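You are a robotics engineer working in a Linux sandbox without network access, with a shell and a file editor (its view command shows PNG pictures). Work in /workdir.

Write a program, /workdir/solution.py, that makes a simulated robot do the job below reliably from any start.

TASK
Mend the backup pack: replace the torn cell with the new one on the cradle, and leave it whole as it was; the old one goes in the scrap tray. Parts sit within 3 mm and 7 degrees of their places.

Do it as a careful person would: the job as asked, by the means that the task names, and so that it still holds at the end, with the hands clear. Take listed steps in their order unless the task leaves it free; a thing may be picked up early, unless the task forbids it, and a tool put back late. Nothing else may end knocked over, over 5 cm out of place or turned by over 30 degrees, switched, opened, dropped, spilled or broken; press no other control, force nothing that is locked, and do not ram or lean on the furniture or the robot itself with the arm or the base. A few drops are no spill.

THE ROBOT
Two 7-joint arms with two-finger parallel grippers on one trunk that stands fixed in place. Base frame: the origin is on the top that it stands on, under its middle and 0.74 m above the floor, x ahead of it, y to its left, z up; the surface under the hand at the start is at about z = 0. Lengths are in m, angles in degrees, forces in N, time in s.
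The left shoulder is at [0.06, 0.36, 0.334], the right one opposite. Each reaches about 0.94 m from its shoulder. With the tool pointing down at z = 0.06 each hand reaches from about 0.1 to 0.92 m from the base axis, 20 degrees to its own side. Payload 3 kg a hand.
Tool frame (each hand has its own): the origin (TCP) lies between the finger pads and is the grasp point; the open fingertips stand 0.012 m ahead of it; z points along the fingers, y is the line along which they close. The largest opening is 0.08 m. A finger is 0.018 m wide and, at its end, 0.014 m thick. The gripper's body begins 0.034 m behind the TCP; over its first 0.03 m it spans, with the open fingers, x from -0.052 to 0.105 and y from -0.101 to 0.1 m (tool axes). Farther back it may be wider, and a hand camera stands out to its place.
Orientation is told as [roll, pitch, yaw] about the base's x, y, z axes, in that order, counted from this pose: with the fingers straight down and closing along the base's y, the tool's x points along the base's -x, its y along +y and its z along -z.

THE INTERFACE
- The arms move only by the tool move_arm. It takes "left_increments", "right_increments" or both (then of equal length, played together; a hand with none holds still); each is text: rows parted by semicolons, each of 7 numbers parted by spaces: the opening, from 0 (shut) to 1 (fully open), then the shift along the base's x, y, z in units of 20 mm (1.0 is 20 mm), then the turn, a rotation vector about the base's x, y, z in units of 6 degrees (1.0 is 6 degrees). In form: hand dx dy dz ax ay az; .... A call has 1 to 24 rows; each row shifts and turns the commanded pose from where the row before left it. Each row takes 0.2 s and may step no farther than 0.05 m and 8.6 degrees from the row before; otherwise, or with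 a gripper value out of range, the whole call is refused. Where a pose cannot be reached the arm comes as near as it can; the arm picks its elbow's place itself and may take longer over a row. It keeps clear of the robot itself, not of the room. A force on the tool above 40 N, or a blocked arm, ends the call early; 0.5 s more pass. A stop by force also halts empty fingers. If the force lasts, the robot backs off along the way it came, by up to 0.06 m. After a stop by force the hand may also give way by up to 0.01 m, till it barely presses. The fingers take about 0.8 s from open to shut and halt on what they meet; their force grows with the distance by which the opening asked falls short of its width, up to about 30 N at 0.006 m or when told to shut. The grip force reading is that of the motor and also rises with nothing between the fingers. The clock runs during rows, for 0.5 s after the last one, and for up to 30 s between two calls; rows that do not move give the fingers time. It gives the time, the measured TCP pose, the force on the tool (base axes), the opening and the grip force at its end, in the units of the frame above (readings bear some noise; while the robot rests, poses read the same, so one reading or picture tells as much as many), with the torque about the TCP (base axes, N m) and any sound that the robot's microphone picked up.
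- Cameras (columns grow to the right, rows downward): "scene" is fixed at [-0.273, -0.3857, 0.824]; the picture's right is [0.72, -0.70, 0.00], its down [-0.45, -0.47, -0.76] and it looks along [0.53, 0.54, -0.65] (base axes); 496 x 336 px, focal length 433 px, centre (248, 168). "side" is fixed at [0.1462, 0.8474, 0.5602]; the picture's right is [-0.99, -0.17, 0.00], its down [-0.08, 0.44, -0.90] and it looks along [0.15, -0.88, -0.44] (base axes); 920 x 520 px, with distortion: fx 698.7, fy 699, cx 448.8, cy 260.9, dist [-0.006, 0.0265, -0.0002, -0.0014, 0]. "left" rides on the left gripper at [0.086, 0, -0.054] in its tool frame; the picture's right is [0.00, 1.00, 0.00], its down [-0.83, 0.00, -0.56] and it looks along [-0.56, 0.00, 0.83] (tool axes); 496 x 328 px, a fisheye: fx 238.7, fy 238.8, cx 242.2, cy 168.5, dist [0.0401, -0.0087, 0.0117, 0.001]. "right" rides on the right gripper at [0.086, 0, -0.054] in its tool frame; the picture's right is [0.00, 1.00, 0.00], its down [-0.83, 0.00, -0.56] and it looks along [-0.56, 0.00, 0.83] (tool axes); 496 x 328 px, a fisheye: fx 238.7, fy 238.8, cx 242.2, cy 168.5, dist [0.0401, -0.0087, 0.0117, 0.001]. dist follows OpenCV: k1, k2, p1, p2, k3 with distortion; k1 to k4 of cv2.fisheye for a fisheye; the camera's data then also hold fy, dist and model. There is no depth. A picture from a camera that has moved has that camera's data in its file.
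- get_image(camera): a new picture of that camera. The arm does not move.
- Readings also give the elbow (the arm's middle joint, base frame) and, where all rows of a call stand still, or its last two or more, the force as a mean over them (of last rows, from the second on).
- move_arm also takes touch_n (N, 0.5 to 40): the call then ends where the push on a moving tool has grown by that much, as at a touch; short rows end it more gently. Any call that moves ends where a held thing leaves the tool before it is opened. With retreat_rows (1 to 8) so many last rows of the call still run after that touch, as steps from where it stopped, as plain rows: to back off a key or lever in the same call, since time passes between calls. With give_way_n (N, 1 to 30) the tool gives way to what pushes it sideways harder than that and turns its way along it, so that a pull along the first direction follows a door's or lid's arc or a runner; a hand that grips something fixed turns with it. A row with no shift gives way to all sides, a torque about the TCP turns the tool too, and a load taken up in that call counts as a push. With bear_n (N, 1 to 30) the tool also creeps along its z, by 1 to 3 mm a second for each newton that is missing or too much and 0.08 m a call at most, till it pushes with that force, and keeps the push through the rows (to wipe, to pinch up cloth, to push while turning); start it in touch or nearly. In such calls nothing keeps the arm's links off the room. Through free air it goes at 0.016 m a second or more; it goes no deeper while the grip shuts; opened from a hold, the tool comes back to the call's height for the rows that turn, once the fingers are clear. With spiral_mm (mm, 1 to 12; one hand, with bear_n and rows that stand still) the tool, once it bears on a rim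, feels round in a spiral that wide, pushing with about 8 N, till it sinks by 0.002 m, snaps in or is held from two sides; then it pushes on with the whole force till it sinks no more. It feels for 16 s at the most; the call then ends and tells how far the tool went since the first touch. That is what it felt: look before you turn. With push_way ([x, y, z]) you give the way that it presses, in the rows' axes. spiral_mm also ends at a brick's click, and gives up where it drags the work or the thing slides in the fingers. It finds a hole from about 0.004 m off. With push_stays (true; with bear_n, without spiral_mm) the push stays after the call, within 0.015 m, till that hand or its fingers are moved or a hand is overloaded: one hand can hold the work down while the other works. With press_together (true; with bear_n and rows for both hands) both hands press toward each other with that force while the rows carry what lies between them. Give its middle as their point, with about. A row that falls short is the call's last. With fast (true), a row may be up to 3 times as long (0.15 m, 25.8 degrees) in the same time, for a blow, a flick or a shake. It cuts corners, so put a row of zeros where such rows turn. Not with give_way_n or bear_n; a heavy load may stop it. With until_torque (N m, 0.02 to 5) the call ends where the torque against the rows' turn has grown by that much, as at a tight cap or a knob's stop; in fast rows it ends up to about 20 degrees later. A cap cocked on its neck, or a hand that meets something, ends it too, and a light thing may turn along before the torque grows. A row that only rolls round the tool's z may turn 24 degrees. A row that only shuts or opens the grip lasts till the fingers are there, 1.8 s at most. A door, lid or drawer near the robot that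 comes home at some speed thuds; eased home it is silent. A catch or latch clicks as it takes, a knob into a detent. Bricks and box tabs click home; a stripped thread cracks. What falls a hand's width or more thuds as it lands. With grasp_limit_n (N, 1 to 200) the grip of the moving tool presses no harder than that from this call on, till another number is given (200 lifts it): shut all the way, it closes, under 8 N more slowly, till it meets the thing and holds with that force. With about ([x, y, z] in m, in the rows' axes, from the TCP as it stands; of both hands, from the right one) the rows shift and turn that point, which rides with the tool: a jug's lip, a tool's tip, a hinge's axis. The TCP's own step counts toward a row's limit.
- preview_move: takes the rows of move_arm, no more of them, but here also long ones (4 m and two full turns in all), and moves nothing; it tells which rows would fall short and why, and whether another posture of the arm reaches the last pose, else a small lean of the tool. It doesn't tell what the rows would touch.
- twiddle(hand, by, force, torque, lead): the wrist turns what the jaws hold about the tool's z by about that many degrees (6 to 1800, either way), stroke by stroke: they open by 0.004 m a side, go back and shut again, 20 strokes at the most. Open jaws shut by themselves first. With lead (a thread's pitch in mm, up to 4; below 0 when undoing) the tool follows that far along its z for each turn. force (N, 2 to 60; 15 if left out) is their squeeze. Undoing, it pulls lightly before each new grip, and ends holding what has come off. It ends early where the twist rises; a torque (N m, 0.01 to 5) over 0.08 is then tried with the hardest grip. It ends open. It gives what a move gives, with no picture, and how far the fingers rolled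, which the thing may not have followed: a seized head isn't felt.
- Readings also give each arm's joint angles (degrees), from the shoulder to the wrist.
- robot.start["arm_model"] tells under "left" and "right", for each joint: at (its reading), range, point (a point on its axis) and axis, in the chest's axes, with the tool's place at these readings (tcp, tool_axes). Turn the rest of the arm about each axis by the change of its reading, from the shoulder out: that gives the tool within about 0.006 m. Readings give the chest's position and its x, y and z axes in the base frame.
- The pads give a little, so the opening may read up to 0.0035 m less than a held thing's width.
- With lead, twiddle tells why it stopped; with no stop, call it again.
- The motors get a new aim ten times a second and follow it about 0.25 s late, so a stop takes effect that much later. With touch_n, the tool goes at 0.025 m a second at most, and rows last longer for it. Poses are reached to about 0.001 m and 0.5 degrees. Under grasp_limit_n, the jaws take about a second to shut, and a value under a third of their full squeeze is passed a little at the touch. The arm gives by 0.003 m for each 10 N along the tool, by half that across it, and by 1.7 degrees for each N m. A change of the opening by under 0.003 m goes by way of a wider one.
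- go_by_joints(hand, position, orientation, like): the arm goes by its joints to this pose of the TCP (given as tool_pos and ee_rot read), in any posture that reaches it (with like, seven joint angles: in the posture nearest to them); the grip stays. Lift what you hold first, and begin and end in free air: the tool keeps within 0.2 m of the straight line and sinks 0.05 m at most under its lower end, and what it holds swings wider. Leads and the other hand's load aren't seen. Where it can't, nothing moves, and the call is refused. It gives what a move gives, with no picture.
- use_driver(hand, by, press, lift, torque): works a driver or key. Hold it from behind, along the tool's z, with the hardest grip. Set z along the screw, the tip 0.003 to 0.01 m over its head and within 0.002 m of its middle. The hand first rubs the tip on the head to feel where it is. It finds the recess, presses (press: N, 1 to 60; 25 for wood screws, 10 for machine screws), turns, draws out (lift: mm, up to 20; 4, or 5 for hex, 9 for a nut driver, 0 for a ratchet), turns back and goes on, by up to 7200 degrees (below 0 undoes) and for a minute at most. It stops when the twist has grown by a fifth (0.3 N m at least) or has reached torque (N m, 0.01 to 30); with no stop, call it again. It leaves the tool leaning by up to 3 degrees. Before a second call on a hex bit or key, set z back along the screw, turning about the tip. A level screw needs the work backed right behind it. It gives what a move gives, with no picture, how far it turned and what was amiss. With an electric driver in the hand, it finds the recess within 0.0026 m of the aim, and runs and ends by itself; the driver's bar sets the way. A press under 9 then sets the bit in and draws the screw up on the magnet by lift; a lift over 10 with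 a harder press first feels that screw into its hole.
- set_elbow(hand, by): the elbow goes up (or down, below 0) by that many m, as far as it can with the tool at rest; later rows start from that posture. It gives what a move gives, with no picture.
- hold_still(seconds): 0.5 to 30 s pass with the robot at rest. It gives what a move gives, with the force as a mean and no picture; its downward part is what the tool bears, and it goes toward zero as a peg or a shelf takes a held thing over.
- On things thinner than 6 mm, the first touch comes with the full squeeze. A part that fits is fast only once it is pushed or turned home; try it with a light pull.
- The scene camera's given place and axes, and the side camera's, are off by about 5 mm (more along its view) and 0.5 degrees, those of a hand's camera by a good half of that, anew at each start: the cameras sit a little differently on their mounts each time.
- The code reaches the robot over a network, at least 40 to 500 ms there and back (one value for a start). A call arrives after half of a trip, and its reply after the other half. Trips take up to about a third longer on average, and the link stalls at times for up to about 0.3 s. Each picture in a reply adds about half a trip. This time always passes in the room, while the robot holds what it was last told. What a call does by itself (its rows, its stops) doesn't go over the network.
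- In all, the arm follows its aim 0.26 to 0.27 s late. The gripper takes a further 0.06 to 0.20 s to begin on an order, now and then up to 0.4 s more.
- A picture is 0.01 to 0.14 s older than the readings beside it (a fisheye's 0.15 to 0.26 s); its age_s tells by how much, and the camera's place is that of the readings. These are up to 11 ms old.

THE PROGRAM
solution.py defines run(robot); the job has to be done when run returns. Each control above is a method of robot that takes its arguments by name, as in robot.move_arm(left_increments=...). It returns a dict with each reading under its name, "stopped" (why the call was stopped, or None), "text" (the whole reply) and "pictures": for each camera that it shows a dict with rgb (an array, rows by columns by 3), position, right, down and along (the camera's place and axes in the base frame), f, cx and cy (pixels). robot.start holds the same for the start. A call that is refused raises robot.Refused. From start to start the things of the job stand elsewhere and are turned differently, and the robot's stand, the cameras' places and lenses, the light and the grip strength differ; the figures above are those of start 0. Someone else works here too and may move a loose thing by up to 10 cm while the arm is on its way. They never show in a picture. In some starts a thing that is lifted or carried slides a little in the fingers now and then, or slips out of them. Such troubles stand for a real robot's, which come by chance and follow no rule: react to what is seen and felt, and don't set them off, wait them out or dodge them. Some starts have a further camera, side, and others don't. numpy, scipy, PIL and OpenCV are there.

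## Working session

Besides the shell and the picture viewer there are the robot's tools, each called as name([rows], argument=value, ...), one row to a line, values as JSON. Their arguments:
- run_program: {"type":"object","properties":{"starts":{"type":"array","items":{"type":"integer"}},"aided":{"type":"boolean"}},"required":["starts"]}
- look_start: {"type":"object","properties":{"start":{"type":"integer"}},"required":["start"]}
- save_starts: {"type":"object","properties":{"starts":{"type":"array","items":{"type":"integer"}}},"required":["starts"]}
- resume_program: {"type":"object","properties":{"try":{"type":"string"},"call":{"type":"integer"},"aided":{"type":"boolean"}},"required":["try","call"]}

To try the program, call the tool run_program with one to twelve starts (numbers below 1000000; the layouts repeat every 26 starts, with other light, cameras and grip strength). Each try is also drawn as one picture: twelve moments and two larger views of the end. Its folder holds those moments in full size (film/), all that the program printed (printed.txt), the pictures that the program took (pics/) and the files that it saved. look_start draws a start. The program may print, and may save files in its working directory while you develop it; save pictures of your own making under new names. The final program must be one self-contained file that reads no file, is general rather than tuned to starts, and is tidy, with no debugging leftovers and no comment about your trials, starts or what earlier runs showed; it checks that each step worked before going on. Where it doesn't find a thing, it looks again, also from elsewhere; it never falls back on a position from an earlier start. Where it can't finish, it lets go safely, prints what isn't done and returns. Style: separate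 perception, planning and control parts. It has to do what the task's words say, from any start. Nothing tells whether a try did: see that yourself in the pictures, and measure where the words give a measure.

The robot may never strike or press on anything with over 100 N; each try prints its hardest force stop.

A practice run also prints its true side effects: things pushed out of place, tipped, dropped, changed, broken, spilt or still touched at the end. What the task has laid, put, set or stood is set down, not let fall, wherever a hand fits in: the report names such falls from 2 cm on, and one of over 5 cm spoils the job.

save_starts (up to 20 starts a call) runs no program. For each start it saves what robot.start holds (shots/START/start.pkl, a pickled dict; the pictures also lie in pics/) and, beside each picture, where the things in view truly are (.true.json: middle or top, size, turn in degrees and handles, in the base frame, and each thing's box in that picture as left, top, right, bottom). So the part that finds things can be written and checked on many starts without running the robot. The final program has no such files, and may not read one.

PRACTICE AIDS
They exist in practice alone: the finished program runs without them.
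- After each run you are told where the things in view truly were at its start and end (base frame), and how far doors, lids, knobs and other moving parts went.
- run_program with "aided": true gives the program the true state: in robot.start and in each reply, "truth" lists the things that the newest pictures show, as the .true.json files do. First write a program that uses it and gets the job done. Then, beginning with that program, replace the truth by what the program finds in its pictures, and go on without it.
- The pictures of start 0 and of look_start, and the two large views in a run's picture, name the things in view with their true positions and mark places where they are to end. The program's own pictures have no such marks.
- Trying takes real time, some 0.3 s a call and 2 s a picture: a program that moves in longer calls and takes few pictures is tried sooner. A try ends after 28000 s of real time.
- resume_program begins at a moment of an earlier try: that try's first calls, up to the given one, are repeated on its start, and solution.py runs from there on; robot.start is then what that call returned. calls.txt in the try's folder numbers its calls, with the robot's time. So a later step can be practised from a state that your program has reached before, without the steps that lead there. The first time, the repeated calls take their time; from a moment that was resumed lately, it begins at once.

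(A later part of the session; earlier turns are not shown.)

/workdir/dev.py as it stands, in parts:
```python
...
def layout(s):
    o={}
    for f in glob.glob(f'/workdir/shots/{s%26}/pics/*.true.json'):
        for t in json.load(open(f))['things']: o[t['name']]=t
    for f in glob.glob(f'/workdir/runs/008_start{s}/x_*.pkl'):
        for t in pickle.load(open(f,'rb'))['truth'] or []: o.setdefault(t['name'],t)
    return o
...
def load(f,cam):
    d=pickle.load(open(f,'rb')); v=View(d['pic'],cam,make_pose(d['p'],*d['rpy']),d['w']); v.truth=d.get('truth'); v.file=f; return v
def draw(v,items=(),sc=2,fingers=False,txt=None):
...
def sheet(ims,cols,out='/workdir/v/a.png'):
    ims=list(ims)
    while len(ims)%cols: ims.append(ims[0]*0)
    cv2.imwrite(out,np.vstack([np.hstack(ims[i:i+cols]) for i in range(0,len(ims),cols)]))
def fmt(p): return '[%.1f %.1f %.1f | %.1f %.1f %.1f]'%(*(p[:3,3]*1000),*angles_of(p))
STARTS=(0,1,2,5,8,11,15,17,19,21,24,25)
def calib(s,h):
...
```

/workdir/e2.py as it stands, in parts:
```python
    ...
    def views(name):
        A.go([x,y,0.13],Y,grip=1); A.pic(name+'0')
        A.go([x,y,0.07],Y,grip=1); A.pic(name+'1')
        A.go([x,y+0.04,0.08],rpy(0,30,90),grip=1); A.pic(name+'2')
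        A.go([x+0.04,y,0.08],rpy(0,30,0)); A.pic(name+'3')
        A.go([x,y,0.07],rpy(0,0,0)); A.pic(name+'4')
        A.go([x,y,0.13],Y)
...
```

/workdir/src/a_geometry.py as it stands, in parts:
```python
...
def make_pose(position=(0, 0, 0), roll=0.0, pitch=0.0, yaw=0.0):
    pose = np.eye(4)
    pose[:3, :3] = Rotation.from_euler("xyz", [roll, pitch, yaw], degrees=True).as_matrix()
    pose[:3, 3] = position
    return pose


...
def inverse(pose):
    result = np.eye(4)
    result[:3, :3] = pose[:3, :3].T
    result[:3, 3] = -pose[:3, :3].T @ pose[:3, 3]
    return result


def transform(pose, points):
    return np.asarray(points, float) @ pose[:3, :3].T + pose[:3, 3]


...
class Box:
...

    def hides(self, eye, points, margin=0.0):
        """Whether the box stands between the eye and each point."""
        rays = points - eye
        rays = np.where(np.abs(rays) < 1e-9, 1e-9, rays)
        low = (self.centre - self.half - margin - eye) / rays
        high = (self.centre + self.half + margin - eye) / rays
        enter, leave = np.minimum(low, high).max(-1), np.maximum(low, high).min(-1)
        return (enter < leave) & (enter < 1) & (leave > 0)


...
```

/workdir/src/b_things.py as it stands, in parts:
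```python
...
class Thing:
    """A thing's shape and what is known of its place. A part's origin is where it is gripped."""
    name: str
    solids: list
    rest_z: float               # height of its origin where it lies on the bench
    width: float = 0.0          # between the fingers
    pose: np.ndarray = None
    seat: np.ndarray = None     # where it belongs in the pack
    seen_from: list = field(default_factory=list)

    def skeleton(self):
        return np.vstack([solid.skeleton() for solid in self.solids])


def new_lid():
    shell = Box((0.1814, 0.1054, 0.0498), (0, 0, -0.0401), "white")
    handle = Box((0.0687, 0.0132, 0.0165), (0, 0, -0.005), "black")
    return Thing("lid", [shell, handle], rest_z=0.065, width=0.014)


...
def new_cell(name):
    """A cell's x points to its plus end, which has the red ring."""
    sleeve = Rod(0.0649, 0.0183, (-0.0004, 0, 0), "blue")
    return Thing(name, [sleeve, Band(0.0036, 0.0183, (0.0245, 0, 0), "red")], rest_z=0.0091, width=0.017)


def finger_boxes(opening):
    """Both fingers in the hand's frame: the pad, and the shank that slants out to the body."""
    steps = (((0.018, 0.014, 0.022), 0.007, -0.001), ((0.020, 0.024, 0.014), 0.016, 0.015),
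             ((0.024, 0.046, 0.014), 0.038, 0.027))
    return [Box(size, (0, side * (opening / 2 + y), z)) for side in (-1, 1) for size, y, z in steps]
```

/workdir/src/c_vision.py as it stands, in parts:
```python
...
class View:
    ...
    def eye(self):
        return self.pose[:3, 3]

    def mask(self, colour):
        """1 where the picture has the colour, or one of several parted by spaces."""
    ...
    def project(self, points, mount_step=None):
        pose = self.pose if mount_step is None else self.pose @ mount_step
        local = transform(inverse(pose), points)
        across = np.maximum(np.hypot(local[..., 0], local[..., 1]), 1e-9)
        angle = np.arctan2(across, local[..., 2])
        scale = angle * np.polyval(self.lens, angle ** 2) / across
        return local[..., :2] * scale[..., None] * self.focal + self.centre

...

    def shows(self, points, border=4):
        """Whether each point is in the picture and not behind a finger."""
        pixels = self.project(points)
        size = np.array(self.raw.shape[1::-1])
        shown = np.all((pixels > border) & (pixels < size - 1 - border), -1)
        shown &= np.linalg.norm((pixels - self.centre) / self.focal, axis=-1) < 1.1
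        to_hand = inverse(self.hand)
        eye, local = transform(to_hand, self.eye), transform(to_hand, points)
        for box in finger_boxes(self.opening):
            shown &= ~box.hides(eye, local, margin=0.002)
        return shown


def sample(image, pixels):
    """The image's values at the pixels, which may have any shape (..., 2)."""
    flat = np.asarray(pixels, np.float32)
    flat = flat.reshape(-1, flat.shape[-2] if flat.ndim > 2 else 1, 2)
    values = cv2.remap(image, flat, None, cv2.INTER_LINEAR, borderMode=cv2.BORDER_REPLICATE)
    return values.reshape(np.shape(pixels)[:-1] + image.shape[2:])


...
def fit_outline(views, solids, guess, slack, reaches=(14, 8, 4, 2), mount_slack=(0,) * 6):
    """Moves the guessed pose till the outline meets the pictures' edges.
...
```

View /workdir/v/a.png

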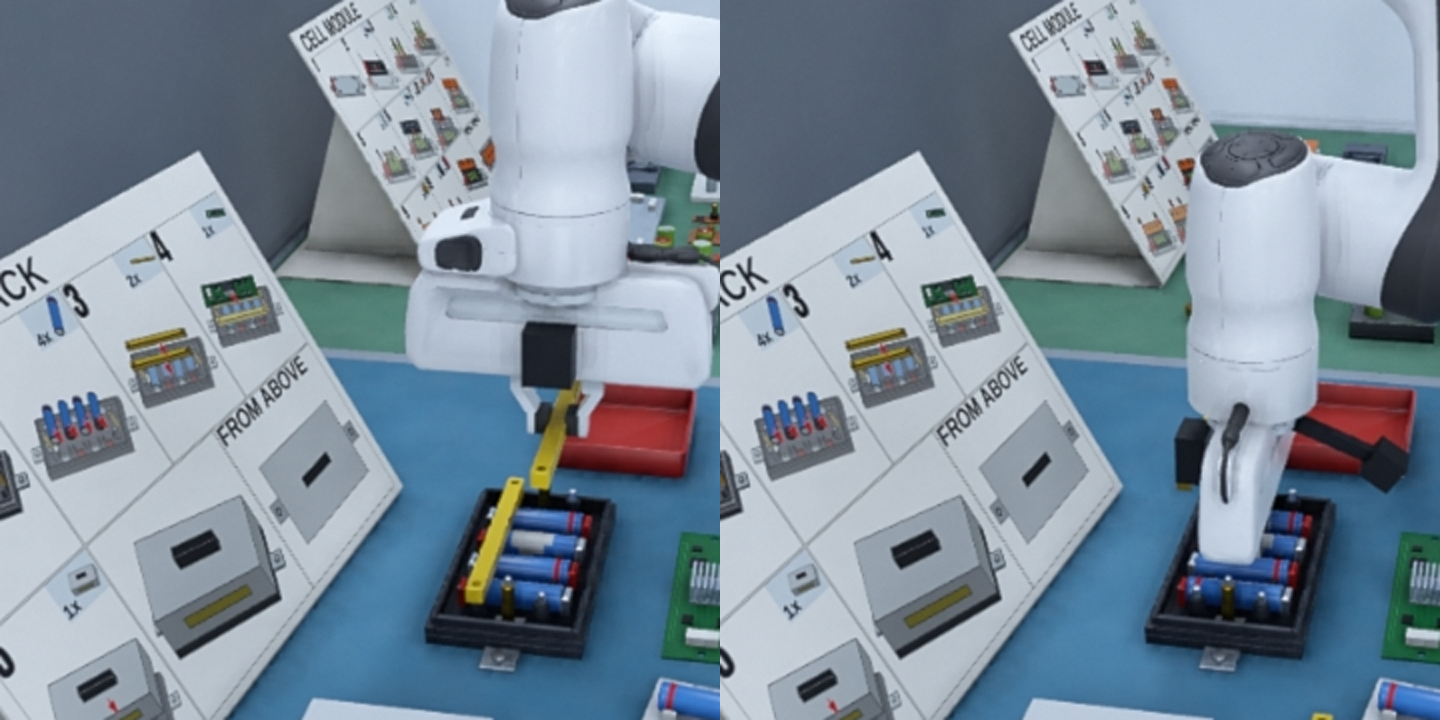

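```bash
cd /workdir && python - <<'EOF'
s=open('src/b_things.py').read()
s=s.replace('''def finger_boxes''','''def new_tray():
    return Thing("scrap tray", [Box((0.12, 0.11, 0.025), (0, 0, 0.0125), "red")], rest_z=0.0)


def new_cradle():
    return Thing("cradle", [Box((0.08, 0.06, 0.008), (0, 0, 0.004), "white")], rest_z=0.0)


def new_leaflet():
    """The leaflet's origin is the middle of its foot, and its x runs up the leaning sheet."""
    return Thing("leaflet", [Box((0.32, 0.42, 0.003), (0.16, 0, 0), "white")], rest_z=0.001, rest_pitch=-55.0)


def finger_boxes''')
s=s.replace('''    pose: np.ndarray = None
    seat''','''    rest_pitch: float = 0.0
    pose: np.ndarray = None
    seat''').replace("    seen_from: list = field(default_factory=list)\n","")
open('src/b_things.py','w').write(s)
EOF
cat > src/d_search.py <<'EOF'


# ======================================================================================
# Perception: finding things
# ======================================================================================

class BenchMap:
    """The pictures' colours laid out on level planes over a part of the bench."""

    def __init__(self, views, low, high, step):
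        self.views, self.low, self.step = views, np.asarray(low, float), step
        self.grid = np.stack(np.meshgrid(*(np.arange(a, b, step) for a, b in zip(low, high)), indexing="ij"), -1)
        self.levels, self.layers = {}, {}

    def layer(self, colour, z):
        """How far each place at that height has the colour, from -1 to 1; 0 where none shows it."""
        z = round(z / self.step) * self.step
        if z not in self.levels:
            points = np.dstack([self.grid, np.full(self.grid.shape[:2], z)])
            self.levels[z] = [(view, view.project(points), view.in_picture(points)) for view in self.views]
        if (colour, z) not in self.layers:
            votes = sum((2 * sample(view.mask(colour), pixels) - 1) * shown for view, pixels, shown in self.levels[z])
            self.layers[colour, z] = votes / np.maximum(1, sum(shown for _, _, shown in self.levels[z]))
        return self.layers[colour, z]

    def score(self, probes, pose):
        """For each place of a thing turned like the pose: how well its probes meet their colours."""
        rows, columns = self.grid.shape[:2]
        total = np.zeros((rows, columns))
        for colour, points, weight in probes:
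            for point in transform(pose, points):
                i, j = np.round(point[:2] / self.step).astype(int)
                if abs(i) < rows and abs(j) < columns:
                    total[max(0, -i):rows - max(0, i), max(0, -j):columns - max(0, j)] += (
                        self.layer(colour, point[2])[max(0, i):rows + min(0, i), max(0, j):columns + min(0, j)]
                        * (weight / len(points)))
        return total


def rim_points(solid, outward):
    """Points round a solid's top face, so far outside its edge."""
    half = np.maximum(solid.half[:2] + outward, 0)
    ring = [(x, y) for x in np.linspace(-1, 1, 7) for y in np.linspace(-1, 1, 5) if max(abs(x), abs(y)) == 1]
    top = solid.half[2] * (0.5 if isinstance(solid, Rod) else 1.0)
    return np.c_[np.array(ring) * half, np.full(len(ring), top)] + solid.centre


def colour_share(views, colour, points):
    """The share of the points in view that have the colour; 0 if none is in view."""
    values = np.concatenate([sample(view.mask(colour), view.project(points))[view.shows(points)] for view in views])
    return float(values.mean()) if len(values) else 0.0


def likeness(views, thing, pose):
    """How well the thing's colours show where the pose puts them, from 0 to 1."""
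    solids = [solid for solid in thing.solids if solid.colour]
    shares = [colour_share(views, solid.colour, transform(pose, solid.face(transform(inverse(pose), views[-1].eye))))
              for solid in solids]
    return shares[0] * (0.4 + 0.6 * min(shares[1:], default=1.0))


def candidates(views, thing, z, low, high, most=4):
    """Rough poses at which the pictures have a patch of the thing's colour and shape."""
    body = thing.solids[0]
    step = float(np.clip(min(body.half[:2]) / 8, 0.004, 0.01))
    probes = [(body.colour, rim_points(body, -1.5 * step), 1.0), (body.colour, rim_points(body, 2.5 * step), -0.8)]
    bench = BenchMap(views, low, high, step)
    yaws = np.arange(-45, 46, 3.0) if thing.rest_pitch else np.arange(0, 180, 5.0)
    scores = np.array([bench.score(probes, make_pose((0, 0, z), 0, thing.rest_pitch, yaw)) for yaw in yaws])
    best, poses = scores.max(0), []
    while len(poses) < most and best.max() > 0.35:
        place = np.unravel_index(best.argmax(), best.shape)
        yaw = yaws[scores[(slice(None), *place)].argmax()]
        poses.append(make_pose((*bench.grid[place], z), 0, thing.rest_pitch, yaw))
        best[np.linalg.norm(bench.grid - bench.grid[place], axis=-1) < 0.6 * body.half[0]] = -9
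    return poses
EOF
python - <<'EOF'
s=open('/workdir/src/c_vision.py').read()
s=s.replace('''    def shows(self, points, border=4):
        """Whether each point is in the picture and not behind a finger."""
        pixels = self.project(points)
        size = np.array(self.raw.shape[1::-1])
        shown = np.all((pixels > border) & (pixels < size - 1 - border), -1)
        shown &= np.linalg.norm((pixels - self.centre) / self.focal, axis=-1) < 1.1
        to_hand''','''    def in_picture(self, points):
        pixels = self.project(points)
        framed = np.all((pixels > 3) & (pixels < np.array(self.raw.shape[1::-1]) - 4), -1)
        return framed & (np.linalg.norm((pixels - self.centre) / self.focal, axis=-1) < 1.1)

    def shows(self, points):
        """Whether each point is in the picture and not behind a finger."""
        shown = self.in_picture(points)
        to_hand''')
open('/workdir/src/c_vision.py','w').write(s)
s=open('/workdir/src/a_geometry.py').read()
s=s.replace('''    def hides(self, eye, points, margin=0.0):
        """Whether''','''    def face(self, eye):
        """Points spread over the top, for telling its colour."""
        shares = np.array(list(itertools.product(np.linspace(-0.85, 0.85, 9), np.linspace(-0.6, 0.6, 4), [1])))
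        return self.centre + shares * self.half

    def hides(self, eye, points, margin=0.0):
        """Whether''')
s=s.replace('''    def hides(self, eye, points, margin=0.0):
        return np''','''    def face(self, eye):
        angles = np.arctan2(eye[2], eye[1]) + np.array([-0.6, -0.2, 0.2, 0.6])
        shares = [(x, np.cos(a), np.sin(a)) for x in np.linspace(-0.6, 0.6, 7) for a in angles]
        return self.centre + np.array(shares) * self.half

    def hides(self, eye, points, margin=0.0):
        return np''')
open('/workdir/src/a_geometry.py','w').write(s)
EOF
cat > t7.py <<'EOF'
from dev import *
import time
ims=[]
for s in STARTS:
  o=layout(s); cam=calib(s,'r'); vs=[load(f'runs/008_start{s}/x_r{n}.pkl',cam) for n in('s0','s1')]; items=[]; out=''
  for th,z,nm in((new_lid(),.079,'pack lid'),(new_tray(),0,'scrap tray'),(new_cell('c'),.017,'cell'),(new_leaflet(),.001,'pack leaflet')):
    t=time.time(); cs=candidates(vs,th,z,(0,-.5),(.8,.6)); fs=[]
    for c in cs:
      for fl in ((0,180) if nm=='cell' else (0,)):
        f=fit_outline(vs,th.solids,c@make_pose(yaw=fl),(10,10,10,5,5,5) if th.rest_pitch else (10,10,0,0,0,5),reaches=(8,4,2)); fs.append((f.share*likeness(vs,th,f.pose),f))
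    fs.sort(key=lambda a:-a[0]); f=fs[0][1]; items.append((th.solids,f.pose))
    T=make_pose([*o[nm]['centre'][:2],z],yaw=o[nm]['yaw']+90)
    out+=' %s %s %.2f %s'%(nm[-4:],np.round([a for a,_ in fs],2),f.share,fmt(inverse(T)@f.pose) if th.rest_pitch else np.round((inverse(T)@f.pose)[:2,3]*1000))
  print(s,out,'%.1f'%(time.time()-t)); ims.append(draw(vs[1],items,1))
sheet(ims[:9],3)
EOF
python t7.py
```

```text
0   lid [0.98 0.12 0.04 0.01] 0.99 [-0.  0.] tray [0.83 0.51 0.2  0.17] 0.83 [-2. -1.] cell [0.3  0.25 0.13 0.08 0.03 0.02 0.   0.  ] 0.79 [-0. -1.] flet [0.88 0.29 0.18 0.1 ] 1.00 [-95.7 -1.5 3.7 | 0.0 -59.9 0.3] 0.2
1   lid [0.98 0.09 0.08 0.06] 0.98 [-0. -0.] tray [0.98 0.91 0.2  0.13] 0.99 [-1. -0.] cell [0.28 0.28 0.22 0.22 0.16 0.16 0.01 0.01] 0.84 [ 2. -0.] flet [0.85 0.15 0.13 0.06] 1.00 [-95.3 -1.3 3.6 | -0.4 -60.2 0.3] 0.2
2   lid [1.   0.06 0.05 0.01] 1.00 [0. 0.] tray [0.94 0.28 0.18 0.17] 0.94 [ 1. -1.] cell [0.23 0.23 0.22 0.21 0.19 0.15 0.15 0.14] 0.71 [ 0. -2.] flet [0.84 0.18 0.09 0.08] 1.00 [-94.8 -0.1 4.1 | 0.4 -60.0 -0.3] 0.2
5   lid [0.83 0.13 0.07 0.05] 0.86 [ 1. -1.] tray [0.88 0.3  0.16 0.13] 0.88 [ 2. -2.] cell [0.35 0.31 0.29 0.29 0.24 0.23 0.16 0.08] 0.90 [-2. -1.] flet [0.82 0.45 0.35 0.28] 1.00 [-95.2 1.7 5.7 | 0.5 -59.8 -0.3] 0.2
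8   lid [1.   0.12 0.12 0.03] 1.00 [ 0. -0.] tray [0.97 0.21 0.19 0.12] 0.97 [ 1. -2.] cell [0.28 0.27 0.24 0.24 0.18 0.18 0.   0.  ] 0.78 [ 1. -1.] flet [0.41 0.19 0.18 0.12] 0.46 [-53.4 6.8 -29.0 | 14.6 -59.8 0.3] 0.2
11   lid [0.83 0.1  0.06 0.06] 0.93 [-0. -1.] tray [0.64 0.13 0.13 0.11] 0.64 [-1. -2.] cell [0.25 0.25 0.24 0.23 0.   0.   0.   0.  ] 0.69 [-0. -2.] flet [0.78 0.14 0.13 0.04] 0.92 [-95.5 -0.4 5.5 | 0.4 -59.8 0.0] 0.2
15   lid [0.98 0.11 0.08 0.03] 0.98 [0. 0.] tray [0.97 0.25 0.2  0.16] 0.97 [ 2. -1.] cell [0.27 0.22 0.21 0.18 0.02 0.01 0.   0.  ] 0.80 [ 1. -0.] flet [0.79 0.15 0.13 0.1 ] 1.00 [-94.1 0.8 3.6 | 0.2 -60.1 0.2] 0.2
17   lid [0.87 0.09 0.07 0.05] 0.97 [0. 1.] tray [0.8  0.4  0.27 0.22] 0.80 [-2. -0.] cell [0.33 0.31 0.25 0.24 0.   0.   0.   0.  ] 0.93 [-9. -1.] flet [0.74 0.17 0.16 0.06] 0.87 [-95.2 0.3 4.4 | 0.4 -60.1 -0.3] 0.2
19   lid [0.87 0.12 0.06 0.06] 0.97 [-0.  0.] tray [0.74 0.33 0.26 0.21] 0.74 [-3. -2.] cell [0.38 0.38 0.32 0.31 0.05 0.05 0.   0.  ] 0.96 [-0. -0.] flet [0.83 0.15 0.14 0.07] 0.96 [-95.0 -0.6 5.2 | -0.0 -59.9 0.1] 0.2
21   lid [0.98 0.11 0.08 0.05] 0.98 [-0. -0.] tray [0.98 0.4  0.18 0.13] 0.98 [-0. -1.] cell [0.33 0.32 0.28 0.27 0.2  0.19 0.01 0.01] 0.84 [-0. -1.] flet [0.72 0.2  0.11 0.1 ] 0.83 [-96.0 -3.2 4.6 | 2.0 -58.9 -1.8] 0.2
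24   lid [0.99 0.12 0.08 0.06] 0.99 [0. 0.] tray [0.96 0.33 0.24 0.15] 0.96 [ 1. -1.] cell [0.31 0.24 0.19 0.19 0.18 0.12 0.   0.  ] 0.79 [ 1. -0.] flet [0.79 0.18 0.07 0.07] 1.00 [-94.7 0.1 3.9 | 0.3 -60.0 -0.4] 0.2
25   lid [0.91 0.13 0.07 0.04] 0.93 [-0.  0.] tray [0.93 0.21 0.2  0.11] 0.93 [ 1. -1.] cell [0.31 0.31 0.27 0.27 0.25 0.21 0.03 0.03] 0.80 [-1.  0.] flet [0.81 0.14 0.05 0.  ] 1.00 [-96.7 1.4 6.5 | 0.1 -59.8 -0.0] 0.2
```

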